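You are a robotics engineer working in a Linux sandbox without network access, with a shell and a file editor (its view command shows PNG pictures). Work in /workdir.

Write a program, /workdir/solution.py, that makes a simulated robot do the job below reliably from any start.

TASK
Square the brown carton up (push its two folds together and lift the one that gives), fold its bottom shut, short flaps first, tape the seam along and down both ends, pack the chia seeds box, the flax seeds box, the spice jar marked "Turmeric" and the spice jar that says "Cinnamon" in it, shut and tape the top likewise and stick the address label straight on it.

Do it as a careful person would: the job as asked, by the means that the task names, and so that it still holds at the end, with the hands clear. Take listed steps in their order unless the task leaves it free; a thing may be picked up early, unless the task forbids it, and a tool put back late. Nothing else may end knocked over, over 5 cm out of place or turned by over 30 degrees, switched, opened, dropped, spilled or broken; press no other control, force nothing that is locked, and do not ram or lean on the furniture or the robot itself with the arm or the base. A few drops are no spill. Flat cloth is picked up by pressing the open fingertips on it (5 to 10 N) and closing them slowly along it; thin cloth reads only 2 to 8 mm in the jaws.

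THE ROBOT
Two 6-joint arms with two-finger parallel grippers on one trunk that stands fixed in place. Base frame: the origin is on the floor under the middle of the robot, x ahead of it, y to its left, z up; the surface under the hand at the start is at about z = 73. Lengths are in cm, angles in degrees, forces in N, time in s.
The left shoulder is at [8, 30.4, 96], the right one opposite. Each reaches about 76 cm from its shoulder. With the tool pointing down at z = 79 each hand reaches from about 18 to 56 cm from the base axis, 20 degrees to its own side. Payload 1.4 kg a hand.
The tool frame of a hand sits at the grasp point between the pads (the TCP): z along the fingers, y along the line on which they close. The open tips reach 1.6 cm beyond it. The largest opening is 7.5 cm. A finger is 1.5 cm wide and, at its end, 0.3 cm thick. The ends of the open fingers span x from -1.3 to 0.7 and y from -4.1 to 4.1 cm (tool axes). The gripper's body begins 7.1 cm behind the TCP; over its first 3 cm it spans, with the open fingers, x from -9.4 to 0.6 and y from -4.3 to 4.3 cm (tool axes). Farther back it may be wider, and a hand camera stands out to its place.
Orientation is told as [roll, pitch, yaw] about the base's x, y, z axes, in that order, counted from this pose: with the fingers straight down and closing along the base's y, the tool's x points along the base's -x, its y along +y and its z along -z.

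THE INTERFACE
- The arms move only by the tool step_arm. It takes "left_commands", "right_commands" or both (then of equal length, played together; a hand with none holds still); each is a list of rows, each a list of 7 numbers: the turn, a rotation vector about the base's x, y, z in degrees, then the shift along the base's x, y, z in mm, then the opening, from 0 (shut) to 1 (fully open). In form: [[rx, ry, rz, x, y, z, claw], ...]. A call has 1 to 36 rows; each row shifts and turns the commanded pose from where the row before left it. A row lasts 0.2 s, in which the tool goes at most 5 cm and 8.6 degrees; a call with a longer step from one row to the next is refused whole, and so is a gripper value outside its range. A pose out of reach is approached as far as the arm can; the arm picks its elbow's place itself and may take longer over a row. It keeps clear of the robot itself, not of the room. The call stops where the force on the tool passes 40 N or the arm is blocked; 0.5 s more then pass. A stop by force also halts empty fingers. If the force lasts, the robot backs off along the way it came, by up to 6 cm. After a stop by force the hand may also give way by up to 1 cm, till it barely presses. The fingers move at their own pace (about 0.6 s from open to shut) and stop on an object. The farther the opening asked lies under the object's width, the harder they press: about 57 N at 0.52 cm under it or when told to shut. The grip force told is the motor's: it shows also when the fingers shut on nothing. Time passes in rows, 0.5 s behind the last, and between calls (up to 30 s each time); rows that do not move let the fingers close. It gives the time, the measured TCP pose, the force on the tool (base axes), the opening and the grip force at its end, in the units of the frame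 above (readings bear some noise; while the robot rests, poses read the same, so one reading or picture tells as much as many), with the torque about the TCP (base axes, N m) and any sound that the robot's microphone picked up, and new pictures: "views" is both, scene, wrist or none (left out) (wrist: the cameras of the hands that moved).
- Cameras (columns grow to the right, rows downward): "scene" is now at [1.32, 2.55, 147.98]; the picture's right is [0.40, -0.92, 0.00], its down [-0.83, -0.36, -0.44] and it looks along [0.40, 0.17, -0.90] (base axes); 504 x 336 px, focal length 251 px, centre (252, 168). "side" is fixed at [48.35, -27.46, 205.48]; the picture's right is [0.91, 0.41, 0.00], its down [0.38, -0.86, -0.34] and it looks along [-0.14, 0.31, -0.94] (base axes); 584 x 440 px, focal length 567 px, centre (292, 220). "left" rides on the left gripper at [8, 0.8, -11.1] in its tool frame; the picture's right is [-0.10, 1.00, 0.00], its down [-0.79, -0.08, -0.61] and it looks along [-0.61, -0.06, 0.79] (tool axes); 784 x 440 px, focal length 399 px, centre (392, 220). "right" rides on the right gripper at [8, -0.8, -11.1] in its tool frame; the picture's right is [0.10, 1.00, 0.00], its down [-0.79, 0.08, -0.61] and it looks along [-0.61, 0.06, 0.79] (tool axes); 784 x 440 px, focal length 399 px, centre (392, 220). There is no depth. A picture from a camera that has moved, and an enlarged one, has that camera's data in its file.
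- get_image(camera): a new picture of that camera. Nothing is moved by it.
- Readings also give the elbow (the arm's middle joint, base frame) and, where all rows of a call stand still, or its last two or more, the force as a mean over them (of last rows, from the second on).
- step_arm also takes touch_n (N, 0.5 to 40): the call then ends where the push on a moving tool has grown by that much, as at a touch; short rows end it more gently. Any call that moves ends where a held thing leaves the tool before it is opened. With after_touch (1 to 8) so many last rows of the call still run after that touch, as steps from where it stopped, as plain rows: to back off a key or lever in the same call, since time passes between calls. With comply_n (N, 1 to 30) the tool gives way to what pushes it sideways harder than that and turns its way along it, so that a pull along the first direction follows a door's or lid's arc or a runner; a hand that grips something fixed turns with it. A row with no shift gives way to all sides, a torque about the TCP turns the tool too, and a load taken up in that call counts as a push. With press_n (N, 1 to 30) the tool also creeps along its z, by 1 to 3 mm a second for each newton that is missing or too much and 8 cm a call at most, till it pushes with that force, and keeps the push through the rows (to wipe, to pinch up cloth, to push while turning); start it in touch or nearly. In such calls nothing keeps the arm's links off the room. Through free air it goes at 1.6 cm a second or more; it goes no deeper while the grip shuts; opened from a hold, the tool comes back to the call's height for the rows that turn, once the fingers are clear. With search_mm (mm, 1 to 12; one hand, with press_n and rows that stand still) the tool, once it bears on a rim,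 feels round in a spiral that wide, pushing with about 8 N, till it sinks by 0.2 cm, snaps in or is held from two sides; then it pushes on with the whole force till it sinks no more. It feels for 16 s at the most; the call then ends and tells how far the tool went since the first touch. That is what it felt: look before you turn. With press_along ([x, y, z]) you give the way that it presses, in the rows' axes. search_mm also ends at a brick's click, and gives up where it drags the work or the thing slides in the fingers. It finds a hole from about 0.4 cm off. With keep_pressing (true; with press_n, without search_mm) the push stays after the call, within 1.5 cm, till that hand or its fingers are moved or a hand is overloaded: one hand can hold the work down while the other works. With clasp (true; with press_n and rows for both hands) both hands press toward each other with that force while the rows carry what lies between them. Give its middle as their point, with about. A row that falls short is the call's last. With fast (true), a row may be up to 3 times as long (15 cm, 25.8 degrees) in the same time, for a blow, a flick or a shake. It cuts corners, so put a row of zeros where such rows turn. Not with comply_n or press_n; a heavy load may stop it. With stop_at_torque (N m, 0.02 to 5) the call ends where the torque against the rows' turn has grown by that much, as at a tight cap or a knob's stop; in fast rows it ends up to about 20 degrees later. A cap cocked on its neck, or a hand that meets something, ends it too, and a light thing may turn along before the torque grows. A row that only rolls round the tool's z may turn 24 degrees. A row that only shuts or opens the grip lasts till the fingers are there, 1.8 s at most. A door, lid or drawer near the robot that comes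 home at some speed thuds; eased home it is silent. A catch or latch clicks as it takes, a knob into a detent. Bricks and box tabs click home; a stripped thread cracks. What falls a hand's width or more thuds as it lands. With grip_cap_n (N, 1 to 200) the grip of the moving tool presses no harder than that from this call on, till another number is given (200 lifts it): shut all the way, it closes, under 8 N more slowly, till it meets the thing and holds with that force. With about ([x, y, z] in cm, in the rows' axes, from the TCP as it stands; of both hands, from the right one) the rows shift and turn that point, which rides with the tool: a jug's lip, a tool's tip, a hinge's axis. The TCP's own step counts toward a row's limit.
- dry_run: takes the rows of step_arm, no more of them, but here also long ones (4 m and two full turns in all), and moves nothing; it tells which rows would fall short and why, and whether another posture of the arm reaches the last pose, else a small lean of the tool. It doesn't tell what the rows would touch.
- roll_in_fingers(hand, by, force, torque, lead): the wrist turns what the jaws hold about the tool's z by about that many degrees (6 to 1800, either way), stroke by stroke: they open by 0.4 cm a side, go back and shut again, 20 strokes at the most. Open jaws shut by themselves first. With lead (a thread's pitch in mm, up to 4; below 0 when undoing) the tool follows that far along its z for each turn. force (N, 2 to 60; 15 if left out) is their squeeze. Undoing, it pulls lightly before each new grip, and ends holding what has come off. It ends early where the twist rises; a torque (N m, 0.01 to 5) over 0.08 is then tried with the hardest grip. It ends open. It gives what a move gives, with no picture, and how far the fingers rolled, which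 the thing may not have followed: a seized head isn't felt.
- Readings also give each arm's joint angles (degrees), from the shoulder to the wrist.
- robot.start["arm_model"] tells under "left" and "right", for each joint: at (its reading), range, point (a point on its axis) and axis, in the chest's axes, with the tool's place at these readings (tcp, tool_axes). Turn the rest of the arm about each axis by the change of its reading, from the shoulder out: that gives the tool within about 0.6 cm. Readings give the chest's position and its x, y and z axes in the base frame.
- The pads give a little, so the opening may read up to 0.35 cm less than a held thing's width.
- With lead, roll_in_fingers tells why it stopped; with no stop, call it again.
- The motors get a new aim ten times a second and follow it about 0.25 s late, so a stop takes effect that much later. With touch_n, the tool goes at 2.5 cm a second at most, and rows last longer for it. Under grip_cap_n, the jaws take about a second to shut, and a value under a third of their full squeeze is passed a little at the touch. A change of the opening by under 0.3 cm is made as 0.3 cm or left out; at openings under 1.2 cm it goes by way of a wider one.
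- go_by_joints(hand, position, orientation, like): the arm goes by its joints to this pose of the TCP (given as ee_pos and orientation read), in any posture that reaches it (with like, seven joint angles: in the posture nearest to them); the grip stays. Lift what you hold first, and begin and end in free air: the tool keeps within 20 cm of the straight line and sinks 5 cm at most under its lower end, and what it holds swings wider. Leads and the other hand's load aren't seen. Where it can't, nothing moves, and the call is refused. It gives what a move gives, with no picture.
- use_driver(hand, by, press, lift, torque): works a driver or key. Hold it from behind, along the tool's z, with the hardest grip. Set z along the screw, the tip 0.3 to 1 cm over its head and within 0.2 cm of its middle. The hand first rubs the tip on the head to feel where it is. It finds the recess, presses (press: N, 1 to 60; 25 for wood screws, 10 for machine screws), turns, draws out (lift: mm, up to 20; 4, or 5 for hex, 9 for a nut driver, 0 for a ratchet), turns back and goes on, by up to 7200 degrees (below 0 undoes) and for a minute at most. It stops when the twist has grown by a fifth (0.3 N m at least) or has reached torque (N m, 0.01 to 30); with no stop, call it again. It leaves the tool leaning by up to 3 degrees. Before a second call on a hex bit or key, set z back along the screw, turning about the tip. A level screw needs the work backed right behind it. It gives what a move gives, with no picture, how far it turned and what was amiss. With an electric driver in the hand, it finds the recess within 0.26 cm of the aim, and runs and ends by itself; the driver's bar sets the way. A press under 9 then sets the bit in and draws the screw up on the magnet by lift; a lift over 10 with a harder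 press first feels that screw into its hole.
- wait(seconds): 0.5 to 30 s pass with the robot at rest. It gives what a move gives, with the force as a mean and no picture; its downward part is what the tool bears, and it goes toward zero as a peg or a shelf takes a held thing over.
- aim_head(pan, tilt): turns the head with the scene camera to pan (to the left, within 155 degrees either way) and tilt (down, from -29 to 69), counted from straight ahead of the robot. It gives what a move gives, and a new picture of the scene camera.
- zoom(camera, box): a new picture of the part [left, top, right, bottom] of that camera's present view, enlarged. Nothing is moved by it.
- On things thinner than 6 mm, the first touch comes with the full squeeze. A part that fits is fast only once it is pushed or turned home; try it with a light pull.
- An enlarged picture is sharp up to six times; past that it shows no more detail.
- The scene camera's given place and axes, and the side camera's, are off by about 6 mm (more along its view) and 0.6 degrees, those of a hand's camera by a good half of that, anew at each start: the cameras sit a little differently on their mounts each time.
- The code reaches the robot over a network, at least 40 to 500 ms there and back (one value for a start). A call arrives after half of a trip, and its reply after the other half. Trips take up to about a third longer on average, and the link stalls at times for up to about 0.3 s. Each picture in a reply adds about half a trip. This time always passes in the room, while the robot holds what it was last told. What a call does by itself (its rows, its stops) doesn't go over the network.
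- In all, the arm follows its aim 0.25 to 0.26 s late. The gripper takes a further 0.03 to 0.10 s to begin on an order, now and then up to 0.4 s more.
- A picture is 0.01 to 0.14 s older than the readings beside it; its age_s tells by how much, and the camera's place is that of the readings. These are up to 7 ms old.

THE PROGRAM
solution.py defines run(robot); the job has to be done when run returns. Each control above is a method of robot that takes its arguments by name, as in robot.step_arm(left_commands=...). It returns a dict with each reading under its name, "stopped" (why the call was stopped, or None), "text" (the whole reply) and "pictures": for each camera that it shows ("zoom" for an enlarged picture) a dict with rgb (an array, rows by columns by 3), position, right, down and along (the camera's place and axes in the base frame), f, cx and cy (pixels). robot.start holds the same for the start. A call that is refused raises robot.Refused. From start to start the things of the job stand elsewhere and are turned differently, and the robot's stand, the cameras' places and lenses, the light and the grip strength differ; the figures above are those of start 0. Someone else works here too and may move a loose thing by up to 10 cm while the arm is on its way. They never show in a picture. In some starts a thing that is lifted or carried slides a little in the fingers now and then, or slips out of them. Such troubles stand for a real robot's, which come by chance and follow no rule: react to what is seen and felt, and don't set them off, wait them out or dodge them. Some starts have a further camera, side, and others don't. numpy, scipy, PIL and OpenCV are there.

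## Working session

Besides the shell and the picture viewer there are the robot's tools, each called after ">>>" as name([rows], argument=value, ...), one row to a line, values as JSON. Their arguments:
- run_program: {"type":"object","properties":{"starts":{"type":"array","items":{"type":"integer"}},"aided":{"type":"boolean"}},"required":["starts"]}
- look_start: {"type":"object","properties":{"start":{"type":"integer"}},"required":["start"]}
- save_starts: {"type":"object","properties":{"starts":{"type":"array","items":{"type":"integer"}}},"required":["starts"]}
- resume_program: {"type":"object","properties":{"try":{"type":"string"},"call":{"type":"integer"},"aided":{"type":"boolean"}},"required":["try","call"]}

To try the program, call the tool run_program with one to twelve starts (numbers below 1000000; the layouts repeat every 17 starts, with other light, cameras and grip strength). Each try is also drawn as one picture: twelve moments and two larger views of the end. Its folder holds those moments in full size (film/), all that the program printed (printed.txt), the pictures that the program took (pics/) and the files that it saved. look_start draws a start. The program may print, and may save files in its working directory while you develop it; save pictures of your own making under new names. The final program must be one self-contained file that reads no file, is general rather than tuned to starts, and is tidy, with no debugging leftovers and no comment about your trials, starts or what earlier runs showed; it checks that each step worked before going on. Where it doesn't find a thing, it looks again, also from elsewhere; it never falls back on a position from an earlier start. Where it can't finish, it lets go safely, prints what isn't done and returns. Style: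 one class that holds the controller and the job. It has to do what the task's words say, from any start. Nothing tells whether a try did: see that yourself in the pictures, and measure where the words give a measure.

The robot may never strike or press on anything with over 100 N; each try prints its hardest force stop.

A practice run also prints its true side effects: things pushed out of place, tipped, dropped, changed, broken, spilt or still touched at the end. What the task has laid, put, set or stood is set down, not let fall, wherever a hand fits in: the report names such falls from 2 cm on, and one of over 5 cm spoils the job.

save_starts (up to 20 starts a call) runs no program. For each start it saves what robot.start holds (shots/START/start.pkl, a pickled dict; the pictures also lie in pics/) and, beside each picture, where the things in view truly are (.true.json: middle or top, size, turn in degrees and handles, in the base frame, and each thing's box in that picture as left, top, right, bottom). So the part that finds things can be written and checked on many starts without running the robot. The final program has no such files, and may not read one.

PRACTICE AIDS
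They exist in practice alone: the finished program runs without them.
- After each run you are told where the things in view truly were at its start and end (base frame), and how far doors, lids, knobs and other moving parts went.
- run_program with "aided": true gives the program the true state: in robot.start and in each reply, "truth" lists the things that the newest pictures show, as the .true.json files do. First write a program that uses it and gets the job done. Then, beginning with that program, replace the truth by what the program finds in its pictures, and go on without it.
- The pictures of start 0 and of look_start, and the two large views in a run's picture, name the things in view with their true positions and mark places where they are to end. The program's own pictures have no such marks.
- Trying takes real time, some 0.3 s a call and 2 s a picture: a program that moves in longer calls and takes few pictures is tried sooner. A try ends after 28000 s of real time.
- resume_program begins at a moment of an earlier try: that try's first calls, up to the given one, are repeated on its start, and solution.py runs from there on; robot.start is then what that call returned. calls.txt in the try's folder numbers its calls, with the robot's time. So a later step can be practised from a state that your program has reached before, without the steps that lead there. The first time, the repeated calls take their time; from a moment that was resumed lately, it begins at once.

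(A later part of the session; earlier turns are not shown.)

```bash
cd /workdir && grep -n "def match_thing" -A62 src/f_survey.py; cat tools/mock3.py | head -60; cat dev/allm.py dev/all.py
```

```text
80:    def match_thing(self, name, size, picture):
81-        """The best few fits of a thing around the goods' tray and around where it was last, each as quality and values."""
82-        tray, level = self.solids['trays'][0], TRAY_FLOOR + size[2]
83-        middle = tray[0][:2, 3]
84-        last = self.things.get(name, middle)[:2]
85-        points = table_grid(np.minimum(middle - 28, last - 11), np.maximum(middle + 28, last + 11), .5, level)
86-        off_tray = box_distance(points * (1, 1, 0) + TABLE * Z, tray)
87-        image = cv2.GaussianBlur(top_view(picture, points), (0, 0), 1.4)
88-        bare_tray = (off_tray < .1) & (abs(self.paleness(image) - 1) < .3)
89-        if not bare_tray.any():
90-            return []
91-        washed_out = np.outer([1, .8, .6], THINGS[name][0])[:, None, None] + np.median(image[bare_tray], 0)
92-        likeness = -.5 * np.nan_to_num(np.linalg.norm((image - washed_out) * (.4, 1, 2), axis=-1).min(0), nan=1)
93-        near = np.linalg.norm(points[..., :2] - last, axis=-1) < 11
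94-        likeness[~near & ((off_tray > 6) | fallen(size))] = -1
95-        if name in self.dropped:
96-            likeness[near] = np.maximum(likeness[near], -.12)
97-        for solid in picture['solids'] + [box(self.carton['frame'], (-10, -7, -12), (10, 7, 12))] * bool(self.carton['skew'] > 50):
98-            likeness[box_distance(points - Z, solid) < 1] = -1
99-        points, likeness = points[likeness > -.3], likeness[likeness > -.3]
100-        if not len(points):
101-            return []
102-        period = 180 if size in PACKET_SIZES else 15 if size == JAR_SIZES[0] else 360
103-        yaws, model, found = np.arange(0, period, 15), self.model_of(name, middle, size), []
104-        scores = likeness + [scan(dict(picture, solids=[]), model, np.r_[middle, yaw], points - (*middle, level)) for yaw in yaws]
105-        for _ in range(7):
106-            k, i = np.unravel_index(scores.argmax(), scores.shape)
107-            scores[abs(wrap(yaws - yaws[k], period))[:, None] + 20 * np.linalg.norm(points - points[i], axis=1) < 45] = -9
108-            values, quality = fit_model([picture], self.model_of(name, points[i], size), (*points[i, :2], yaws[k]),
109-                                        (.6, .6, 8), (.3, .15, .08))
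110-            found.append((quality + likeness[i] - .04 * fallen(size), values))
111-        return found
112-
113-    def find_thing(self, name, picture):
114-        """Looks for the label or for one of the goods, which may show any of its faces if it has been dropped."""
115-        others = [solid for other in (*THINGS, 'card') if other != name for solid in self.solids.get(other, [])]
116-        picture = dict(picture, solids=others)
117-        if self.sizes[name] in PACKET_SIZES:
118-            frame, half = self.solids['trays'][0]
119-            outer, inner = (silhouette(picture, [(frame, half + (margin, margin, 0))]) for margin in (.5, -1))
120-            explained = (silhouette(picture, others) | outer & ~inner).astype(np.float32)
121-            picture.update(explained=cv2.dilate(explained, np.ones((5, 5))), fields={})
122-        sizes = self.dropped.get(name, [self.sizes[name]])
123-        quality, values, size = max(((*fit, size) for size in sizes for fit in self.match_thing(name, size, picture)),
124-                                    key=lambda fit: fit[0], default=(0, None, None))
125-        self.note('found', name, quality, values, size)
126-        if quality < .1:
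127-            raise Trouble('did not find the ' + name)
128-        self.sizes[name] = size
129-        self.note_thing(name, values)
130-
131-    def survey(self):
132-        """Looks the table over, calibrates cameras and arms, and finds everything."""
133-        self.head = self.call('aim_head', pan=-5, tilt=63)['pictures']['scene']
134-        self.park()
135-        reference = self.overview()
136-        self.search(self.find_flat_carton, reference, WORK_SPOT)
137-        views = self.hand_views('left', WORK_SPOT) + self.hand_views('right', WORK_SPOT)
138-        self.calibrate(reference, views)
139-        self.find_all(seen_from(reference, camera_pose(reference) @ self.head_error))
140-        self.solids['unknown'] = []
141-        self.calibrate(reference, views, self.touch_table('left') + self.touch_table('right'))
142-        self.find_all(self.overview())
"""runs a dev function against a robot that only follows its commands; vision is replaced by the stored overview"""
import sys; sys.path.insert(0,'/workdir')
from S import *
class M:
    def __init__(s,start):
        s.st=pickle.load(open(f'/workdir/shots/{start}/start.pkl','rb')); s.t=0
        s.P={h:(np.array(s.st[h+'_ee_pos']),Rotation.from_euler('xyz',s.st[h+'_orientation'],degrees=True).as_matrix()@DOWN) for h in SIDE}; s.w={'left':7.49,'right':7.49}; s.start=s.rep()
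    def rep(s):
        p=s.st['pictures']; r={'stopped':None,'text':'','truth':[],'clock':s.t,'pictures':dict(p,zoom=p['scene'])}
        for h,(p,R) in s.P.items(): r.update({h+'_ee_pos':p,h+'_orientation':Rotation.from_matrix(R@DOWN).as_euler('xyz',degrees=True),h+'_contact_force':[0,0,0],h+'_ft_torque':[0,0,0],h+'_gripper_width':s.w[h]})
        return r
    def step_arm(s,**k):
        for h in s.P:
            rows=k.get(h+'_commands',[]); assert len(rows)<=36
            for r in rows:
                assert np.linalg.norm(r[:3])<8.6 and np.linalg.norm(r[3:6])<50
                p,R=s.P[h]; s.P[h]=(p+np.array(r[3:6])/10,Rotation.from_rotvec(r[:3],degrees=True).as_matrix()@R); s.w[h]=7.49*r[6]
        s.t+=.8+.2*max(len(k.get(h+'_commands',[])) for h in SIDE); return s.rep()
    def __getattr__(s,n): return lambda **k:s.rep()
class Mock(Dev):
    def __init__(s,start):
        super().__init__(M(start)); s.s=start
        f=f'/tmp/mock{start}.pkl'
        if not os.path.exists(f):
            o=latest(start,'overview'); s.head=o; s.park(); s.take_tone_of_wood(o); s.find_furniture(o); super().find_flat_carton(o); super().find_gun(o)
            for n in THINGS: super().find_thing(n,o)
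            del s.solids['unknown']; d={k:v for k,v in s.__dict__.items() if k in('solids','things','carton','wood','table_edge')}; d['head']=dict(o,rgb=o['rgb'][:9,:9],fields={}); pickle.dump(d,open(f,'wb'))
        else: s.park()
        s.__dict__.update(pickle.load(open(f,'rb')))
    def survey(s): pass
    def mark(s,tag): pass
    def mine(s,*a): pass
    def tell(s,*a,**k): pass
    def note(s,*a):
        if s.verbose: super().note(*a)
    def overview(s): return {}
    def take_flap(s,hand,way,gap): s.travel(hand,way[0],gap); s.move(hand,way[1]); s.grip(hand,.3)
    def snap(s,*a): pass
    def look(s,*a,**k): return {}
    def find_flat_carton(s,p): pass
    def find_gun(s,p): pass
    def find_thing(s,*a): pass
    def check_carton(s,*a,**k): s.park()
    def feel_for_strip(s,e,o): s.move('left',e); return e
if os.path.exists('/workdir/dev/mockmore.py'): exec(open('/workdir/dev/mockmore.py').read())
if __name__=='__main__':
    src=open(sys.argv[1]).read().replace('Dev(robot)','robot').replace('b.verbose = True','b.verbose = VERB'); VERB=len(sys.argv)==3; exec(src)
    for st in map(int,sys.argv[2:]):
        b=Mock(st); t=time.time()
        try: run(b); print(st,'mock ok t=%.0f cpu=%.0f'%(b.robot.t,time.time()-t))
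        except Trouble as e: print(st,'TROUBLE',e,[f.name for f in traceback.extract_tb(sys.exc_info()[2])[2:]])
def run(robot):
    b = Dev(robot); b.do_job()
def run(robot):
    import sys
    out = sys.stdout; sys.stdout = open('log.txt', 'w', buffering=1)
    b = Dev(robot)
    try: b.do_job(); b.park(); keep('end', b.look(carton_top(b.carton)[None, :3, 3], 5))
    except Exception: traceback.print_exc(file=sys.stdout)
    sys.stdout = out; L = open('log.txt').read().splitlines()
    print(*[l[:90] for l in dict.fromkeys(l for l in L if 'TROUBLE' in l)][:4], L[-1][:90], sep='\n')
```

```bash
cd /workdir && grep -n -B8 -A14 "TROUBLE" runs/098_start159/log.txt | cut -c1-220 | head -50; grep -n "probe\|pinned\| m q" runs/098_start163/log.txt | cut -c1-150 | head -24
```

```text
62-   roll [7.31 0.78 1.12] 
63-   roll [7.03 0.55 1.02]  rip
64-   roll [2.25 0.48 0.99]  rip, rip
65-   roll [-8.06  0.06  0.94]  rip, rip, rip rip, rip,
66-[310] STOP ['right hand out of reach, approached as far as the arm can: row 9 (row 9: the arm would meet the other arm; short by 0.6 cm and 0.0 degrees)', "left joints allow a turn about the tool's z of: [0.0, -150.0]
67-   left now [35.4, 49.9, 0.0, 63.9, 20.2, 47.1, -33.2] F [0.2, 0.3, 15.7]
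68-   right now [72.3, -5.3, 0.0, 133.5, -20.7, 138.3, -44.8] F [1.4, -1.5, -4.4]
69-[312] in ['tape_shut', 'tape_seam', 'roll_tape', 'follow', 'send', 'send']
70:   TROUBLE an arm was stopped: out of reach
71-   found label 0.53 [ 45.22  14.56 112.46] (9.0, 5.8, 7.5)
72-   found chia seeds box 0.43 [46.07 25.95 27.74] (5.6, 3.6, 7.4)
73-   found flax seeds box 0.41 [36.14 21.83 18.1 ] (5.6, 3.6, 7.4)
74-   found turmeric jar 0.40 [42.7  33.79 -0.19] (4.1, 4.1, 7.4)
75-   found cinnamon jar 0.41 [32.78 29.63 -0.08] (4.1, 4.1, 7.4)
76-  SEARCH q=1.23 at [ 47.5 -18.5  84.3] yaw -48.3 skew 90 up [90. 90. 90. 90.] [334]  C=[41.8, -23.1, 84.4] yaw -49.0 tilt 90 frontB=90
77-   tape [-1.3  -0.49 -0.52 -0.5 ]
78-   confirm tape gun 0.69 308
79-   gun [-0.03 -0.15 -0.24 -0.44  1.05 -0.43] 0.49
80-   roll [12.56  0.05 -4.02] 
81-   roll [10.03  0.09 -4.13]  rip
82-   roll [10.    0.02 -0.87]  rip
83-   roll [11.19  0.4  -0.14] 
84-   roll [7.89 0.74 1.34] 
18:   pinned -0.12 0.21
19:  m q=1.33 at [ 47.9 -15.6  79.8] yaw -93.9 skew 5 up [ 0.  0.  0. -0.] [103]  C=[47.3, -15.9, 73.2] yaw -93.0 tilt 0
22:   pinned -0.17 0.18
23:  m q=1.33 at [ 48.3 -16.1  79.8] yaw -93.2 skew 5 up [ 0.  0. -0. -0.] [128]  C=[47.7, -16.4, 73.2] yaw -93.0 tilt 0
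26:   pinned -0.16 0.15
27:  m q=1.33 at [ 48.8 -16.7  79.8] yaw -92.2 skew 5 up [ 0.  0.  0. -0.] [155]  C=[48.2, -16.9, 73.2] yaw -92.0 tilt 0
30:   pinned -0.24 0.21
31:  m q=1.33 at [ 49.2 -17.3  79.8] yaw -91.2 skew 5 up [ 0. -0.  0. -0.] [183]  C=[48.6, -17.5, 73.2] yaw -91.0 tilt 0
34:   pinned -0.23 0.20
35:  m q=1.32 at [ 49.5 -17.   79.8] yaw -88.3 skew 19 up [ 0. -0.  0. -0.] [215]  C=[48.9, -17.1, 73.2] yaw -88.0 tilt 0
38:  m q=1.29 at [ 49.8 -16.9  79.8] yaw -87.5 skew 91 up [ 0. -0.  0. -0.] [230]  C=[49.2, -17.1, 73.2] yaw -88.0 tilt 0
42:  m q=1.18 at [ 41.  -15.6  84.3] yaw -85.8 skew 89 up [-1. -1. -2.  0.] [244]  C=[33.5, -15.9, 84.4] yaw -85.0 tilt 90 rightW=87
46:  m q=1.19 at [ 40.9 -15.1  84.3] yaw -83.8 skew 88 up [-0. 24. -2.  0.] [259]  C=[33.4, -15.8, 84.4] yaw -83.0 tilt 90 rightB=28 rightW=87
49:  m q=1.18 at [ 41.2 -15.4  84.3] yaw -83.2 skew 88 up [-0. 24. -3. 29.] [274]  C=[33.8, -16.1, 84.4] yaw -83.0 tilt 90 rightB=28 rightW=87
52:  m q=1.24 at [ 41.1 -15.2  84.3] yaw -84.0 skew 88 up [ 1. 65. -3. 67.] [287]  C=[33.8, -15.9, 84.4] yaw -83.0 tilt 90 rightB=66
56:  m q=1.20 at [ 48.  -18.2  84.3] yaw -47.0 skew 87 up [ 1. 66. -1. 67.] [301]  C=[42.4, -22.8, 84.4] yaw -47.0 tilt 90
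59:  m q=1.25 at [ 48.4 -18.4  84.3] yaw -47.5 skew 88 up [-2. 90. 43. 88.] [321]  C=[42.5, -22.9, 84.4] yaw -47.0 tilt 90
62:  m q=1.30 at [ 48.7 -17.9  84.3] yaw -47.8 skew 89 up [42. 87. 35. 87.] [336]  C=[43.1, -22.4, 84.4] yaw -48.0 tilt 90 frontB=42
87:  m q=1.30 at [ 47.5 -17.8  84.3] yaw -47.4 skew 90 up [45. 84. 35. 87.] [411]  C=[41.8, -22.4, 84.4] yaw -47.0 tilt 90 frontB=44
103:  m q=1.18 at [ 47.8 -17.8  84.3] yaw -45.0 skew 90 up [89. 84. 89. 87.] [457]  C=[42.3, -22.6, 84.4] yaw -45.0 tilt 90 frontB=90 rightB=90 rightW
108:  m q=1.36 at [ 50.5 -16.1  79.8] yaw -94.6 skew 90 up [-0.  0.  0.  0.] [469]  C=[49.8, -16.1, 86.5] yaw -95.0 tilt 180 backB=90 frontB=90 leftB=
112:  m q=1.25 at [ 35.7 -16.2  78.2] yaw -100.9 skew 90 up [-0. -2. -3.  1.] [483]  C=[41.6, -17.4, 78.0] yaw -101.0 tilt 90 backB=90 frontB=90 right
118:  m q=1.20 at [ 35.7 -16.2  78.2] yaw -100.9 skew 90 up [-0. -2. -3.  1.] [506]  C=[41.6, -17.4, 78.0] yaw -101.0 tilt 90 rightB=90 rightW=89
125:  m q=1.16 at [ 35.7 -16.2  78.2] yaw -101.0 skew 90 up [ 0. -2. -3.  1.] [529]  C=[41.6, -17.4, 78.0] yaw -101.0 tilt 90 rightB=90 rightW=89
```

```bash
cd /workdir && ls runs/098_start159 runs/098_start159/pics | head -40; grep -n -i "meet the other" -r runs/098_start159/calls.txt | head; cat dev/wrap.py | head -90
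```

```text
runs/098_start159:
calls.txt
end.pkl
film
film.png
log.txt
pics
printed.txt
solution.py
st_0066_00looktablover.pkl
st_0156_01squaup.pkl
st_0170_02stanbottup.pkl
st_0213_03foldshorbottflap.pkl
st_0263_04foldlongbottflap.pkl
st_0383_05tapebott.pkl
st_0394_06tipover.pkl
st_0408_07stanupri.pkl
st_0448_08packchiaseedbox.pkl
st_0471_09packflaxseedbox.pkl
st_0493_10packturmjar.pkl
st_0515_11packcinnjar.pkl
st_0527_12foldshortopflap.pkl
st_0579_13foldlongtopflap.pkl
st_0628_14tapetop.pkl
st_0662_15sticlabeon.pkl
st_0678_16puttapegunback.pkl
st_0678_17takehandaway.pkl

runs/098_start159/pics:
000_left.json
000_left.png
000_right.json
000_right.png
000_scene.json
000_scene.png
000_side.json
000_side.png
001_scene.json
001_scene.png
005_zoom.json
import pickle, base64, zlib, time, traceback
np.set_printoptions(precision=2, suppress=True, linewidth=170)
def pack(o):
    if isinstance(o, dict):
        return {k: (('png', cv2.imencode('.png', v)[1].tobytes()) if k == 'rgb' else pack(v)) for k, v in o.items()}
    return type(o)(pack(v) for v in o) if isinstance(o, (list, tuple)) else o
def unpack(o):
    if isinstance(o, dict):
        return {k: (cv2.imdecode(np.frombuffer(v[1], np.uint8), 1) if k == 'rgb' else unpack(v)) for k, v in o.items()}
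    return type(o)(unpack(v) for v in o) if isinstance(o, (list, tuple)) else o
def keep(name, o): pickle.dump(pack(o), open(name + '.pkl', 'wb'))
def fetch(name): return unpack(pickle.load(open(name, 'rb')))
class Dev(CartonPacker):
    def __init__(s, robot):
        super().__init__(robot); s.n = 0; s.truth = robot.start.get('truth', []); s.t0 = time.time()
        if STATE:
            d = unpack(pickle.loads(base64.b64decode(STATE))); [d.pop(k, None) for k in ('reading', 'verbose', 'first', 'last')]; s.__dict__.update(d); s.solids.setdefault('unknown', [])
    def call(s, name, **a):
        r = super().call(name, **a); s.n += 1
        if 'truth' in r: s.truth = r['truth']
        if name == 'step_arm' and (r['stopped'] or 'out of reach' in r['text']):
            print(f'[{s.n}] STOP', [l for l in r['text'].splitlines() if not l.startswith(('left_', 'right_', 'clock', 'chest', 'head'))])
            for h in SIDE:
                if h + '_commands' in a:
                    print('  ', h, 'now', r[h + '_joint angles'], 'F', r[h + '_contact_force'])
                    if s.verbose: print(np.c_[np.arange(1, len(s.sent[h]) + 1), inverse(h, s.sent[h])[0], inverse(h, s.sent[h])[1]].round(0))
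        return r
    verbose = False
    def send(s, targets, options):
        s.sent = targets; return super().send(targets, options)
    def state(s):
        d = {k: v for k, v in s.__dict__.items() if k not in ('robot', 'truth', 't0', 'last_rate', 'sent') and not callable(v)}
        d['reading'] = {k: v for k, v in s.reading.items() if k not in ('pictures', 'truth')}
        if d['head']: d['head'] = dict(d['head'], rgb=0 * d['head']['rgb'])
        return d
    def mark(s, tag):
        keep(f'st_{s.n:04d}_{tag}', s.state()); print(f"[{s.n}] {tag} t={s.reading['clock']:.0f} real={time.time()-s.t0:.0f} cpu={time.process_time():.0f}")
    def true(s, name): return [t for t in s.truth if t['name'] == name]
    def tell(s, tag='', look=True):
        if look: s.call('get_image', camera='scene')
        print(f'[{s.n}]', tag, ' '.join((t['name'][13:].replace('bottom','B').replace('top','T').replace(' flap','').replace(' wall','W').replace(' ','')+'=%.0f'%t['now'] if 'now' in t else f"C={t['centre']} yaw {t['yaw']} tilt {t['tilt']}") for t in sorted(s.truth,key=lambda t:t['name']) if t['name'].startswith('brown') and 'inside' not in t['name'] and ('now' not in t or abs(t['now'])>1.5) and not t['name'].endswith(('back wall','left wall'))))
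    def note(s, *a):
        if a[0] in ('m', 'SEARCH'): return s.mine(*a)
        if a[0] not in ('steer', 'probe', 'touch') or s.verbose: print('  ', *[('%.2f' % x if isinstance(x, float) else x) for x in a])
    def mine(s, tag='', q=0, c=None):
        c = c or s.carton; f = c['frame']
        print(f"  {tag} q={q:.2f} at {f[:3,3].round(1)} yaw {yaw_of(f):.1f} skew {c['skew']:.0f} up {c['upper'].round()}", end=' '); s.tell()
    def permitted(s, ways):
        r = super().permitted(ways)
        if not r: print('x', end='')
        return r
    def best(s, what, rating, cost=0, ways_of=None):
        try: k = super().best(what, rating, cost, ways_of)
        except Trouble:
            if len(rating) == len(s.last_rate[-1]): s.why(2)
            raise
        if (s.verbose or rating[k] < -.05) and len(rating) == len(s.last_rate[-1]): print('  ' + what, f'ok {(rating>0).sum()}/{len(rating)}', end=''); s.why(pick=[k])
        return k
    first, last = 0, 99
    def steps(s):
        def wrapped(i, name, step):
            def go():
                try: step()
                except Exception as e:
                    isinstance(e, Trouble) or traceback.print_exc(file=__import__('sys').stdout)
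                    print(f'[{s.n}] in', [f.name for f in traceback.extract_tb(e.__traceback__)[1:] if f.name != '<lambda>']); raise
                s.mark('%02d' % i + ''.join(w[:4] for w in name.split() if w not in ('the', 'carton')))
            return name, go
        return [wrapped(i, *st) for i, st in enumerate(super().steps()) if s.first <= i <= s.last]
    def snap(s, scale=3):
        s.photo(s.carton['frame'][None, :3, 3], scale)
    def rate(s, hand, candidates, obstacles, **options):
        r = super().rate(hand, candidates, obstacles, **options); s.last_rate = hand, candidates, obstacles, options, r; return r
    def why(s, count=3, pick=None):
        hand, C, obstacles, options, r = s.last_rate
        for k in (np.argsort(-r)[:count] if pick is None else pick):
            a, m = s.solve(hand, C[k]); room = s.clearance(hand, a, obstacles, **options); i = room.argmin(); t = 2 * options.get('tips', 0)
            c, rad = s.balls(hand, a, options.get('opening')); d = np.array([(box_distance(c, o) - rad)[i, t:-2] for o in obstacles]); j, ball = np.unravel_index(d.argmin(), d.shape)
            f = obstacles[j][0]; f = f[i] if f.ndim == 3 else f
            print(f'  why {hand} #{k} {r[k]:.2f}: margin {m.min():.0f}@{m.argmin()} q={a[m.argmin()].round()} jump {abs(np.diff(a,axis=0)).max(initial=0):.0f} room {room.min():.1f}@{i} (solid {d.min():.1f} ball {ball+t}/{len(rad)} at {c[i,ball+t].round()} box {f[:3,3].round()} {obstacles[j][1].round(1)}) z={C[k][i][:3,2]} x={C[k][i][:3,0]}')
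def peek(b, hand, target, direction, dist=20, **o):
    """dev: points the hand camera at target from a direction"""
    n = 3000; R = np.random.default_rng(1)
    d = unit(unit(direction) + R.normal(0, .15, (n, 3))); eye = target + d * dist
    cam = tool(-d, R.normal(size=(n, 3)), eye - TIP * d)
    F = cam @ turn(Y, 25) @ shift((-8, 0, 11.1))
    r = b.rate(hand, F[:, None], b.obstacles())
    k = np.argmax(np.minimum(r, .8) + d @ unit(direction) * 5 - abs(b.solve(hand, F)[0] - b.aimed_angles(hand)).max(1) / 900)
    return b.travel(hand, F[k], hold=2, views='wrist')['pictures'][hand]
def full(b, tag):
```

```bash
cd /workdir && grep -h -o "^x\+ *[a-zA-Z\[]*" runs/098_start*/log.txt | sort | uniq -c | sort -rn | head; grep -h "steady the carton" runs/098_start*/log.txt runs/087*/log.txt | cut -c1-200 | head; grep -h "pinned" runs/098_start*/log.txt runs/087*/log.txt runs/083*/log.txt | awk '{printf "%s/%s ",$2,$3}'; cat dev/mockmore.py | head -40
```

```text
      1 x   roll
0.01/0.18 0.20/0.21 0.33/0.21 0.26/0.15 0.54/0.16 0.11/0.22 0.07/0.12 0.19/0.24 0.14/0.04 0.09/0.12 -0.12/0.21 -0.17/0.18 -0.16/0.15 -0.24/0.21 -0.23/0.20 0.27/0.18 0.15/0.23 0.35/0.23 -0.10/0.19 0.25/0.21 0.48/0.22 -0.13/0.25 0.25/0.14 0.07/0.17 -0.31/0.20 0.33/0.16 0.13/0.22 -0.16/0.14 0.33/0.16 0.18/0.24 0.33/0.20 0.19/0.11 0.44/0.23 -0.11/0.20 0.02/0.11 0.01/0.13 0.06/0.17 -0.16/0.27 0.15/0.20 -0.04/0.21 def stand(s, x=39.5, y=-16, yaw=-90, upper=(0,0,0,0), lower=(0,0,0,0)):
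    s.carton = dict(frame=standing(x, y, yaw, 84.3 if lower[0] < 45 else TABLE + HEIGHT/2 + BOARD), skew=90, upper=np.array(upper, float), lower=np.array(lower, float))
Mock.stand = stand
Mock.pin_strip = lambda s, e, o: (s.move('left', e), e)[1]
Mock.check_thing = lambda s, n, h: np.zeros(3)
Mock.measure_gun = lambda s: 1
def _grip(s, hand, opening, hold=3, **o):
    r = CartonPacker.grip(s, hand, opening, hold, **o)
    if opening == 0 and 'grip_cap_n' in o: s.reading[hand + '_gripper_width'] = {10: 3.5, 16: 3.5, 20: 3.85, 200: 2.1}.get(o['grip_cap_n'], .3)
    return r
Mock.grip = _grip
Mock.steer = lambda s, hand, frames, **o: (s.move(hand, *frames), np.eye(4))[1]
M.Refused = type('Refused', (Exception,), {})
Mock.measure_label = lambda s, h: 1
Mock.find_stuck_label = lambda s, e: e
Mock.is_taped = lambda s: s.carton['upper'][[NEAR, FAR]].min() > 78
flute_angle = lambda *a: None
import S; S.flute_angle = flute_angle
Mock.take_tone_of_wood = lambda s, p: Dev.take_tone_of_wood(s, p) if p else None
def _sq(s): s.solids['unknown'] = []; Dev.square_up(s)
Mock.square_up = _sq
def _ins(s, step):
    step()
Mock.insist = _ins
Mock.confirm = Mock.confirm_carton = lambda s, *a: None
_rt = CartonPacker.roll_tape
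Mock.roller_place = lambda s: apply(np.linalg.inv(carton_top(s.carton)) @ s.aim['right'][0] @ s.load['right']['frame'], ROLLER)
Mock.check_packed = lambda s, n, h: (s.park(h), n == 'chia seeds box' and not hasattr(s, 'once') and (setattr(s, 'once', 1), s.packed.__setitem__(n, shift(-.9 * Y) @ s.packed[n])))
_call = Mock.call
def _c(s, name, **a):
    r = _call(s, name, **a); s.heard += 'rip'; return r
Mock.call = _c
```

```bash
cd /workdir && cat > /tmp/e.py <<'EOF'
from tools.ed import sub
G='src/g_open.py'
sub(G,'''    def align_carton(self):''','''    def bending_room(self, places):
        """How far the flat carton's left wall will stay from the goods when bent past square, at each of its places."""
        height, across = grid(np.linspace(2, 9.5, 6), np.linspace(-1, 1, 9) * (HEIGHT / 2 + FLAP))
        wall = np.column_stack([-(LENGTH + WIDTH) / 2 - BOARD - .95 * height, across, height])
        points = apply(standing(*np.moveaxis(places, -1, 0), TABLE), wall)
        return np.min([box_distance(points, solid).min(-1) for name in THINGS for solid in self.solids[name]], 0)

    def align_carton(self):''')
sub(G,'''            return beyond + (abs(x - 48) / 2 + abs(y + 19) / 8 + abs(wrap(yaw + 95)) / 6 + np.interp(room, (-9, .2, 1.5), (30, 1, 0))
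                             + 2 * np.maximum(self.table_edge + 12.8 - x, 0)) * (1 if flat else .1)
''','''            off_middle = abs(x - 48) / 2 + abs(y + 19) / 8 + abs(wrap(yaw + 95)) / 6
            cramped = np.interp(room, (-9, .2, 1.5), (30, 1, 0)) + 2 * np.maximum(self.table_edge + 12.8 - x, 0)
            if flat:
                return beyond + off_middle + cramped + np.interp(self.bending_room(places), (-4, 1.5), (6, 0))
            return beyond + (off_middle + cramped) / 10
''')
sub(G,'def start_opening(self):','def start_opening(self, extra_steps):')
sub(G,'self.pin_strip(pin, near)','self.pin_strip(pin, near, extra_steps)')
sub(G,'def pin_strip(self, edge, outwards):','def pin_strip(self, edge, outwards, extra_steps):')
sub(G,'if levels[-1] < levels[0] - .25:','if sum(level < levels[0] - .25 for level in levels) > extra_steps:')
sub(G,'''        for slide in np.arange(np.clip(carton['frame'][1, 3] + 16, 0, 5), 9, .5):
            bent = carton_panels(dict(carton, frame=shift(slide * e) @ carton['frame'], skew=135))
''','''        for needed in np.arange(0, 9, .5):
            bent = carton_panels(dict(carton, frame=shift(needed * e) @ carton['frame'], skew=135))
''')
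sub(G,'''        angles = np.linspace(carton['skew'], 134, 12)
        slides = np.interp(angles, (max(60, angles[0]), 115), (0, slide))[:, None] * e
''','''        slide = max(needed, np.clip(carton['frame'][1, 3] + 16, 0, 5))
        self.note('slide', needed, slide)
        angles = np.linspace(carton['skew'], 134, 12)
        slides = np.interp(angles, (max(55, angles[0]), 107), (0, slide))[:, None] * e
''')
sub(G,"drag = 3.5 * np.minimum(","drag = (3.5 + 1.3 * min(needed, 3)) * np.minimum(")
sub(G,'''        for _ in range(9):
            self.align_carton()
            if self.carton['skew'] < 9:
                self.start_opening()
            else:
                self.overbend()
            self.check_carton(skew=8)
            if self.carton['skew'] > 86:
                return
''','''        for attempt in range(9):
            if self.carton['skew'] > 86:
                return
            self.align_carton()
            if self.carton['skew'] < 9:
                self.start_opening(extra_steps=attempt % 3)
            else:
                self.overbend()
            self.check_carton(skew=8)
''')
sub('src/f_survey.py','if quality < .1:\n            raise Trouble(\'did not find the \' + name)','if quality < (.17 if name in self.dropped else .1):\n            raise Trouble(\'did not find the \' + name)')
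sub('src/j_tape.py','along + over(beyond) + down','along + over(beyond - 1) + down')
sub('dev/mockmore.py','lambda s, e, o: (s.move','lambda s, e, o, n: (s.move')
EOF
PYTHONPATH=. python3 /tmp/e.py && cat > dev/al.py <<'EOF'
def run(robot):
    b = Dev(robot); b.solids['unknown'] = []
    b.align_carton(); f = b.carton['frame']; p = np.r_[apply(f, carton_middle(b.carton))[:2], yaw_of(f)]
    print(p, 'bend room %.1f' % b.bending_room(p[None])[0], end=' ')
    b.first, b.last = 1, 1; b.do_job()
EOF
./build dev/al.py && python3 tools/mock3.py dev/al.py 0 1 2 3 4 5 6 7 8 9 10 11 12 13 2>&1 | cut -c1-160
```

```text
[ 46.  -11.5 -87. ] bend room 4.4 The carton is packed, taped and labelled.
0 mock ok t=131 cpu=4
[ 48.  -15.5 -95. ] bend room 5.0 The carton is packed, taped and labelled.
1 mock ok t=132 cpu=3
[ 48.  -14.5 -95. ] bend room 1.3 The carton is packed, taped and labelled.
2 mock ok t=131 cpu=2
[ 48.38 -20.8  -86.3 ] bend room 0.9 The carton is packed, taped and labelled.
3 mock ok t=100 cpu=4
[ 48.  -11.5 -95. ] bend room 1.5 The carton is packed, taped and labelled.
4 mock ok t=132 cpu=3
[ 48. -20. -95.] bend room -0.0 The carton is packed, taped and labelled.
5 mock ok t=137 cpu=3
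[ 48.  -23.5 -95. ] bend room 1.5 The carton is packed, taped and labelled.
6 mock ok t=174 cpu=2
[ 48. -19. -95.] bend room 2.3 The carton is packed, taped and labelled.
7 mock ok t=136 cpu=3
[ 48. -30. -95.] bend room 1.6 The carton is packed, taped and labelled.
8 mock ok t=136 cpu=4
[ 48.  -24.5 -95. ] bend room 1.7 The carton is packed, taped and labelled.
9 mock ok t=135 cpu=2
[ 48. -26. -95.] bend room 1.5 The carton is packed, taped and labelled.
10 mock ok t=137 cpu=2
[ 47.  -16.5 -95. ] bend room 1.5 The carton is packed, taped and labelled.
11 mock ok t=140 cpu=3
[ 48. -14. -95.] bend room 3.0 The carton is packed, taped and labelled.
12 mock ok t=164 cpu=3
[ 48. -14. -95.] bend room 8.5 The carton is packed, taped and labelled.
13 mock ok t=131 cpu=2
```

```bash
cd /workdir && ./build dev/allm.py && timeout 550 python3 tools/mock3.py dev/allm.py 6 8 9 10 2>&1 | cut -c1-160; cat > tools/lint.py <<'EOF'
import ast,re,sys,collections
s=open('/workdir/solution.py').read(); t=ast.parse(s); L=s.splitlines()
words=collections.Counter(re.findall(r'[A-Za-z_]\w*',re.sub(r'"""[\s\S]*?"""|#.*','',s)))
for n in ast.walk(t):
    if isinstance(n,ast.FunctionDef):
        if words[n.name]<2 and n.name not in('run','__init__'): print('unused def',n.name)
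        st={x.id for x in ast.walk(n) if isinstance(x,ast.Name) and isinstance(x.ctx,ast.Store)}|{a.arg for a in n.args.args}
        ld={x.id for x in ast.walk(n) if isinstance(x,ast.Name) and isinstance(x.ctx,ast.Load)}
        for v in st-ld-{'_','self'}: print('unused local',n.name,v)
for n in t.body:
    if isinstance(n,ast.Assign):
        for x in ast.walk(n):
            if isinstance(x,ast.Name) and isinstance(x.ctx,ast.Store) and words[x.id]<2: print('unused const',x.id)
    if isinstance(n,(ast.Import,ast.ImportFrom)):
        for a in n.names:
            if words[(a.asname or a.name).split('.')[-1]]<2: print('unused import',a.name)
at=collections.Counter((x.attr,type(x.ctx).__name__) for x in ast.walk(t) if isinstance(x,ast.Attribute) and isinstance(x.value,ast.Name) and x.value.id=='self')
defs={n.name for n in ast.walk(t) if isinstance(n,ast.FunctionDef)}
for (a,c) in at:
    if c=='Store' and not at[a,'Load']: print('attr never read',a)
    if c=='Load' and not at[a,'Store'] and a not in defs: print('attr never set',a)
print('lines',len(L),'over 120:',sum(len(l)>120 for l in L),'over 130:',sum(len(l)>130 for l in L),'over 140:',sum(len(l)>140 for l in L))
for i in range(len(L)-2):
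    if not L[i] and not L[i+1] and L[i+2].startswith(' '): print('double blank',i+1)
print([w for w in ('truth','note(','pickle','open(','print(') if w in s])
EOF
./build && python3 tools/lint.py
```

```text
The carton is packed, taped and labelled.
6 mock ok t=1206 cpu=14
The carton is packed, taped and labelled.
8 mock ok t=1157 cpu=17
The carton is packed, taped and labelled.
9 mock ok t=1181 cpu=15
The carton is packed, taped and labelled.
10 mock ok t=1184 cpu=15
unused local fold_poses near
lines 2673 over 120: 79 over 130: 10 over 140: 0
double blank 1167
['print(']
```

```bash
cd /workdir && cat > /tmp/v.py <<'EOF'
from S import *
import glob
ims=[]
for s in range(153,165):
    f=f'/workdir/runs/098_start{s}/end.pkl'
    if os.path.exists(f):
        p=fetch(f); im=p['rgb']; h,w=im.shape[:2]
        im=cv2.resize(im,(400,int(400*h/w))).copy(); cv2.putText(im,str(s),(5,20),0,.7,(255,255,0),2); ims.append(im)
h=min(i.shape[0] for i in ims); ims=[i[:h] for i in ims]
while len(ims)%4: ims.append(0*ims[0])
cv2.imwrite('/workdir/view/a.png',np.vstack([np.hstack(ims[i:i+4]) for i in range(0,len(ims),4)])[...,::-1])
EOF
./py /tmp/v.py
```

```text
(no output)
```

View /workdir/view/a.png

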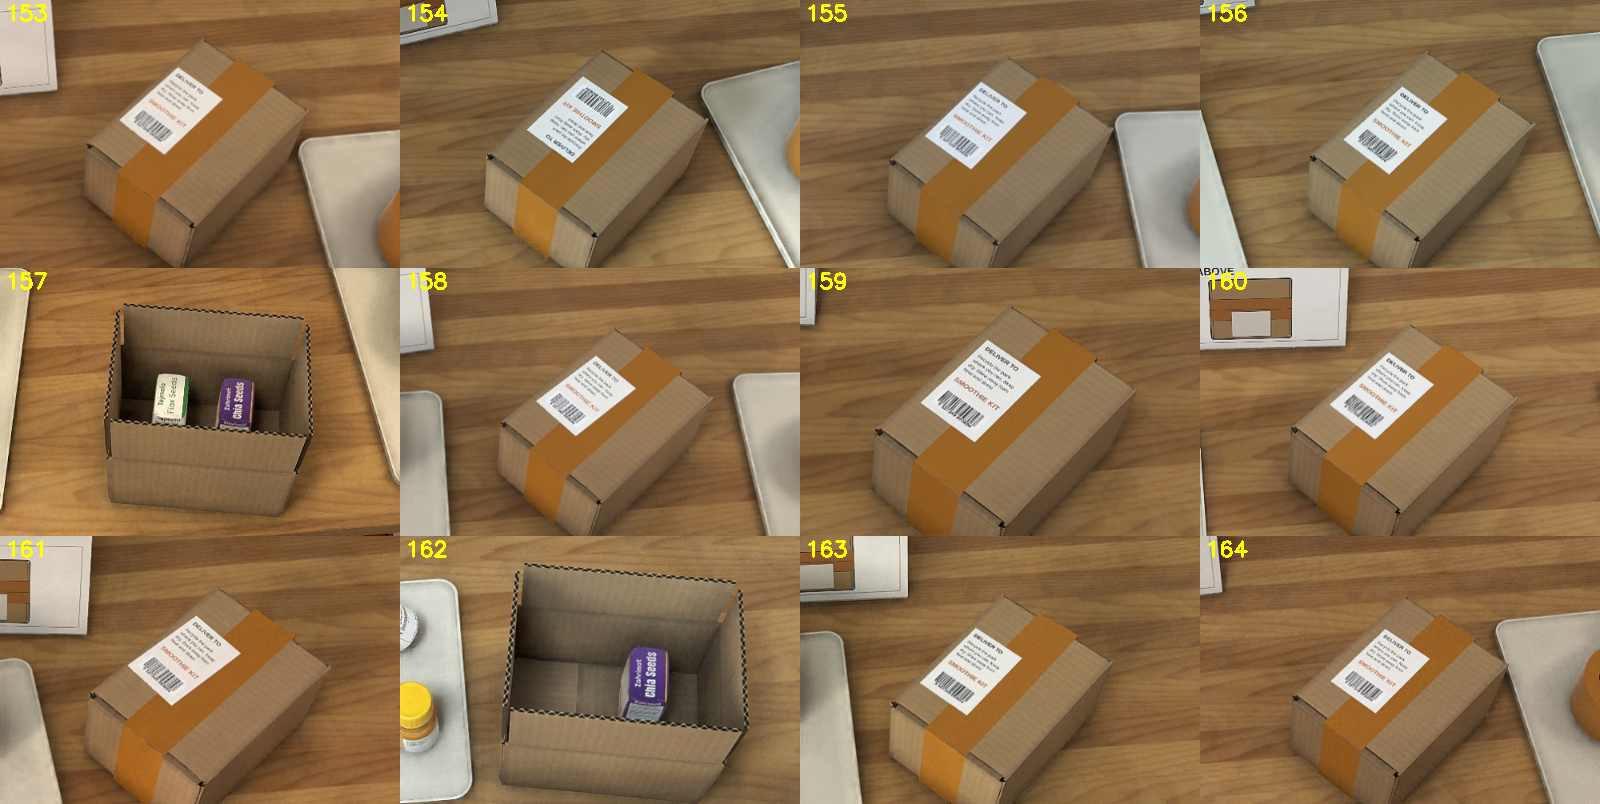

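```bash
cd /workdir && cat > /tmp/e.py <<'EOF'
from tools.ed import sub
sub('dev/wrap.py',"if look: s.call('get_image', camera='scene')","if look and s.truth: s.call('get_image', camera='scene')")
sub('src/g_open.py',"""right fingers push the lying carton's fold.\"\"\"
        e, up, near = self.carton""","""right fingers push the lying carton's fold.\"\"\"
        e, up, _ = self.carton""")
EOF
PYTHONPATH=. python3 /tmp/e.py; ./build dev/all.py
```

```text
(no output)
```

>>> run_program(starts=[165,166,167,168,169,170,171,172,173,174,175,176])

```text
start 165: the program ran to its end; ended at 1570 s after 566 calls; force stops 0; side effects: none; picture: runs/100_start165/film.png
truly, at the start (base frame, cm): brown carton middle [40.8, -10.3, 73.2], turned 5.0 degrees; chia seeds box middle [40.4, 27.9, 77.2], turned -20.0 degrees; brown carton inside top [41.2, -14.5, 79.8], turned 5.0 degrees; flax seeds box middle [50.2, 23.5, 77.2], turned -29.0 degrees; spice jar middle [37.2, 20.0, 77.0], turned -14.0 degrees; spice jar middle [46.8, 15.8, 77.0], turned -32.0 degrees; address label middle [49.3, 35.0, 81.0], turned -24.0 degrees; brown carton left top flap middle [37.7, -2.8, 73.8], turned to 0.0 degrees (shut 90.0, open 0.0); brown carton left wall middle [38.3, -10.5, 73.8], turned to 2.0 degrees (shut 90.0, open 0.0); brown carton front top flap middle [40.1, -2.2, 73.2], turned to 0.0 degrees (shut 90.0, open 0.0); brown carton left bottom flap middle [39.0, -18.3, 73.8], turned to 0.0 degrees (shut 90.0, open 0.0); brown carton front bottom flap middle [41.5, -18.4, 73.2], turned to 0.0 degrees (shut 90.0, open 0.0); lid middle [37.2, 20.0, 79.9], turned -14.0 degrees; lid middle [46.8, 15.8, 79.9], turned -32.0 degrees; brown carton back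 top flap middle [53.1, -1.1, 74.0], turned to 0.0 degrees (shut 90.0, open 0.0); brown carton back wall middle [53.8, -9.2, 74.0], turned to 178.0 degrees (shut 90.0, open 0.0)
truly, at the end (base frame, cm): brown carton middle [52.4, -14.4, 78.0], turned -49.0 degrees; chia seeds box middle [51.4, -19.5, 77.4], turned 42.0 degrees; brown carton inside top [47.3, -18.8, 73.8], turned -49.0 degrees; flax seeds box middle [47.4, -14.8, 77.4], turned 41.0 degrees; spice jar middle [47.3, -23.6, 77.2], turned 42.0 degrees; spice jar middle [42.8, -18.6, 77.2], turned 12.0 degrees; address label middle [49.2, -16.6, 83.0], turned -140.0 degrees; red tape gun middle [43.3, -47.1, 76.4], turned 4.0 degrees; parcel fittings tray middle [43.1, -47.3, 73.4], turned -87.0 degrees; label feeder middle [50.8, 38.5, 77.2], turned -24.0 degrees; brown carton back wall middle [42.3, -23.2, 78.0], turned to 90.6 degrees (shut 90.0, open 0.0); brown carton back top flap middle [44.9, -21.1, 82.8], turned to 90.2 degrees (shut 90.0, open 0.0)
truly, parts that move: brown carton left top flap turns from 90 (shut) to 0 (open) degrees: 0 at the start, 0 to 99.1 on the way, 89.9 at the end; brown carton left wall turns from 90 (shut) to 0 (open) degrees: 2 at the start, 2 to 133.2 on the way, 89.4 at the end; brown carton front top flap turns from 90 (shut) to 0 (open) degrees: 0 at the start, -9.2 to 90.4 on the way, 90.2 at the end; brown carton left bottom flap turns from 90 (shut) to 0 (open) degrees: 0 at the start, 0 to 105.5 on the way, 89.6 at the end; brown carton front bottom flap turns from 90 (shut) to 0 (open) degrees: 0 at the start, -1.5 to 90.4 on the way, 90 at the end; brown carton back top flap turns from 90 (shut) to 0 (open) degrees: 0 at the start, 0 to 90.4 on the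 way, 90.2 at the end; brown carton back wall turns from 90 (shut) to 0 (open) degrees: 178 at the start, 46.8 to 178 on the way, 90.6 at the end; brown carton back bottom flap turns from 90 (shut) to 0 (open) degrees: 0 at the start, -11.8 to 90.4 on the way, 90 at the end
The carton is packed, taped and labelled.

start 166: the program ran to its end; ended at 1471 s after 564 calls; force stops 0; side effects: none; picture: runs/100_start166/film.png
truly, at the start (base frame, cm): brown carton middle [51.3, -6.9, 73.2], turned -70.0 degrees; chia seeds box middle [55.8, 38.9, 77.2], turned -172.0 degrees; brown carton inside top [47.3, -8.3, 79.8], turned -70.0 degrees; flax seeds box middle [45.1, 38.1, 77.2], turned 179.0 degrees; spice jar middle [55.0, 47.3, 77.0], turned -166.0 degrees; spice jar middle [44.5, 46.6, 77.0], turned 176.0 degrees; address label middle [51.3, 28.4, 81.0], turned -176.0 degrees; brown carton left bottom flap middle [43.1, -7.1, 73.8], turned to 0.0 degrees (shut 90.0, open 0.0); brown carton front bottom flap middle [43.6, -9.6, 73.2], turned to 0.0 degrees (shut 90.0, open 0.0); lid middle [44.5, 46.6, 79.9], turned 176.0 degrees; brown carton left wall middle [50.4, -4.5, 73.8], turned to 2.0 degrees (shut 90.0, open 0.0); brown carton back bottom flap middle [48.0, -21.8, 74.0], turned to 0.0 degrees (shut 90.0, open 0.0); brown carton left top flap middle [57.7, -1.9, 73.8], turned to 0.0 degrees (shut 90.0, open 0.0); lid middle [55.0, 47.3, 79.9], turned -166.0 degrees; brown carton front top flap middle [58.9, -4.1, 73.2], turned to 0.0 degrees (shut 90.0, open 0.0); brown carton back wall middle [55.6, -19.1, 74.0], turned to 178.0 degrees (shut 90.0, open 0.0)
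truly, at the end (base frame, cm): brown carton middle [52.5, -13.8, 78.0], turned -48.0 degrees; chia seeds box middle [51.9, -18.8, 77.4], turned -141.0 degrees; brown carton inside top [47.5, -18.2, 73.8], turned -48.0 degrees; flax seeds box middle [47.5, -14.0, 77.4], turned -139.0 degrees; spice jar middle [46.7, -23.5, 77.2], turned 111.0 degrees; spice jar middle [43.9, -19.0, 77.1], turned -171.0 degrees; address label middle [49.9, -16.5, 83.0], turned -137.0 degrees; red tape gun middle [49.0, -45.2, 76.4], turned 5.0 degrees; parcel fittings tray middle [49.2, -45.1, 73.4], turned -86.0 degrees; brown carton back wall middle [42.6, -22.7, 78.0], turned to 90.4 degrees (shut 90.0, open 0.0)
truly, parts that move: brown carton left bottom flap turns from 90 (shut) to 0 (open) degrees: 0 at the start, 0 to 100 on the way, 89.6 at the end; brown carton front bottom flap turns from 90 (shut) to 0 (open) degrees: 0 at the start, -2.6 to 90.4 on the way, 90 at the end; brown carton left wall turns from 90 (shut) to 0 (open) degrees: 2 at the start, 2 to 133.4 on the way, 89.6 at the end; brown carton back bottom flap turns from 90 (shut) to 0 (open) degrees: 0 at the start, -13.7 to 90.4 on the way, 90 at the end; brown carton left top flap turns from 90 (shut) to 0 (open) degrees: 0 at the start, 0 to 95.5 on the way, 89.9 at the end; brown carton front top flap turns from 90 (shut) to 0 (open) degrees: 0 at the start, -10.1 to 90.4 on the way, 90.2 at the end; brown carton back wall turns from 90 (shut) to 0 (open) degrees: 178 at the start, 46.6 to 178 on the way, 90.4 at the end; brown carton right bottom flap turns from 90 (shut) to 0 (open) degrees: -0 at the start, -1.3 to 106.4 on the way, 89.8 at the end
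The carton is packed, taped and labelled.

start 167: the program ran to its end; ended at 1512 s after 576 calls; force stops 0; side effects: none; picture: runs/100_start167/film.png
truly, at the start (base frame, cm): brown carton middle [39.9, -26.1, 73.2], turned -88.0 degrees; chia seeds box middle [42.0, 12.3, 77.2], turned -93.0 degrees; brown carton inside top [35.7, -26.2, 79.9], turned -88.0 degrees; flax seeds box middle [40.7, 1.6, 77.2], turned -102.0 degrees; spice jar middle [33.5, 13.1, 77.0], turned -87.0 degrees; spice jar middle [32.2, 2.7, 77.0], turned -105.0 degrees; address label middle [51.4, 5.8, 81.0], turned -97.0 degrees; brown carton left bottom flap middle [32.1, -23.8, 73.8], turned to 0.0 degrees (shut 90.0, open 0.0); brown carton front bottom flap middle [31.8, -26.3, 73.2], turned to -0.0 degrees (shut 90.0, open 0.0); brown carton left wall middle [39.8, -23.6, 73.8], turned to 2.0 degrees (shut 90.0, open 0.0); brown carton back bottom flap middle [32.2, -39.3, 74.0], turned to 0.0 degrees (shut 90.0, open 0.0); brown carton back wall middle [40.3, -39.1, 74.0], turned to 178.0 degrees (shut 90.0, open 0.0); brown carton left top flap middle [47.6, -23.3, 73.8], turned to 0.0 degrees (shut 90.0, open 0.0); brown carton front top flap middle [48.1, -25.8, 73.2], turned to -0.0 degrees (shut 90.0, open 0.0); lid middle [32.2, 2.7, 79.9], turned -105.0 degrees; lid middle [33.5, 13.1, 79.9], turned -87.0 degrees
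truly, at the end (base frame, cm): brown carton middle [40.3, -17.8, 78.0], turned -98.0 degrees; chia seeds box middle [35.4, -20.6, 77.4], turned 170.0 degrees; brown carton inside top [33.7, -16.8, 73.8], turned -98.0 degrees; flax seeds box middle [36.7, -15.3, 77.3], turned -11.0 degrees; spice jar middle [30.7, -15.8, 75.6], turned 161.0 degrees; spice jar middle [33.1, 2.7, 77.0], turned -110.0 degrees; address label middle [51.4, 5.8, 81.0], turned -97.0 degrees; brown carton right top flap middle [32.4, -26.0, 85.7], turned to -0.0 degrees (shut 90.0, open 0.0); red tape gun middle [43.3, -64.0, 76.4], turned 20.0 degrees; parcel fittings tray middle [43.2, -61.9, 73.4], turned -89.0 degrees; brown carton right wall middle [32.4, -26.0, 78.0], turned to 89.4 degrees (shut 90.0, open 0.0); brown carton back top flap middle [27.1, -16.0, 86.1], turned to 1.1 degrees (shut 90.0, open 0.0); brown carton right bottom flap middle [32.9, -22.7, 73.5], turned to 89.7 degrees (shut 90.0, open 0.0)
truly, parts that move: brown carton left bottom flap turns from 90 (shut) to 0 (open) degrees: 0 at the start, 0 to 111.3 on the way, 89.7 at the end; brown carton front bottom flap turns from 90 (shut) to 0 (open) degrees: -0 at the start, -0.6 to 90.4 on the way, 90.1 at the end; brown carton left wall turns from 90 (shut) to 0 (open) degrees: 2 at the start, 2 to 135 on the way, 89.4 at the end; brown carton back bottom flap turns from 90 (shut) to 0 (open) degrees: 0 at the start, -13.8 to 90.4 on the way, 90 at the end; brown carton back wall turns from 90 (shut) to 0 (open) degrees: 178 at the start, 45 to 178 on the way, 90.6 at the end; brown carton left top flap turns from 90 (shut) to 0 (open) degrees: 0 at the start, -10.4 to 0 on the way, -1.4 at the end; brown carton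 front top flap turns from 90 (shut) to 0 (open) degrees: -0 at the start, -12 to 1.2 on the way, -1.3 at the end; brown carton back top flap turns from 90 (shut) to 0 (open) degrees: 0 at the start, 0 to 1.7 on the way, 1.1 at the end
   TROUBLE something is in the way of the right hand
Gave up: something is in the way of the right hand. Not done: pack the cinnamon jar, fold

start 168: the program ran to its end; ended at 2066 s after 674 calls; force stops 0; side effects: none; picture: runs/100_start168/film.png
truly, at the start (base frame, cm): brown carton middle [51.7, -17.8, 73.2], turned -101.0 degrees; chia seeds box middle [50.8, 9.1, 77.2], turned 46.0 degrees; brown carton inside top [47.6, -17.0, 79.8], turned -101.0 degrees; flax seeds box middle [58.8, 16.2, 77.2], turned 37.0 degrees; spice jar middle [56.6, 2.9, 77.0], turned 52.0 degrees; spice jar middle [64.4, 9.9, 77.0], turned 34.0 degrees; address label middle [47.9, 20.1, 81.0], turned 42.0 degrees; brown carton left bottom flap middle [44.6, -13.9, 73.8], turned to 0.0 degrees (shut 90.0, open 0.0); brown carton front bottom flap middle [43.7, -16.3, 73.2], turned to 0.0 degrees (shut 90.0, open 0.0); brown carton back bottom flap middle [41.2, -29.0, 74.0], turned to 0.0 degrees (shut 90.0, open 0.0); brown carton left wall middle [52.2, -15.4, 73.8], turned to 2.0 degrees (shut 90.0, open 0.0); brown carton right bottom flap middle [41.1, -31.6, 73.4], turned to -0.0 degrees (shut 90.0, open 0.0); lid middle [56.6, 2.9, 79.9], turned 52.0 degrees; label feeder middle [45.4, 23.0, 77.2], turned 42.0 degrees; brown carton back wall middle [49.2, -30.6, 74.0], turned to 178.0 degrees (shut 90.0, open 0.0); brown carton left top flap middle [59.8, -16.9, 73.8], turned to 0.0 degrees (shut 90.0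, open 0.0)
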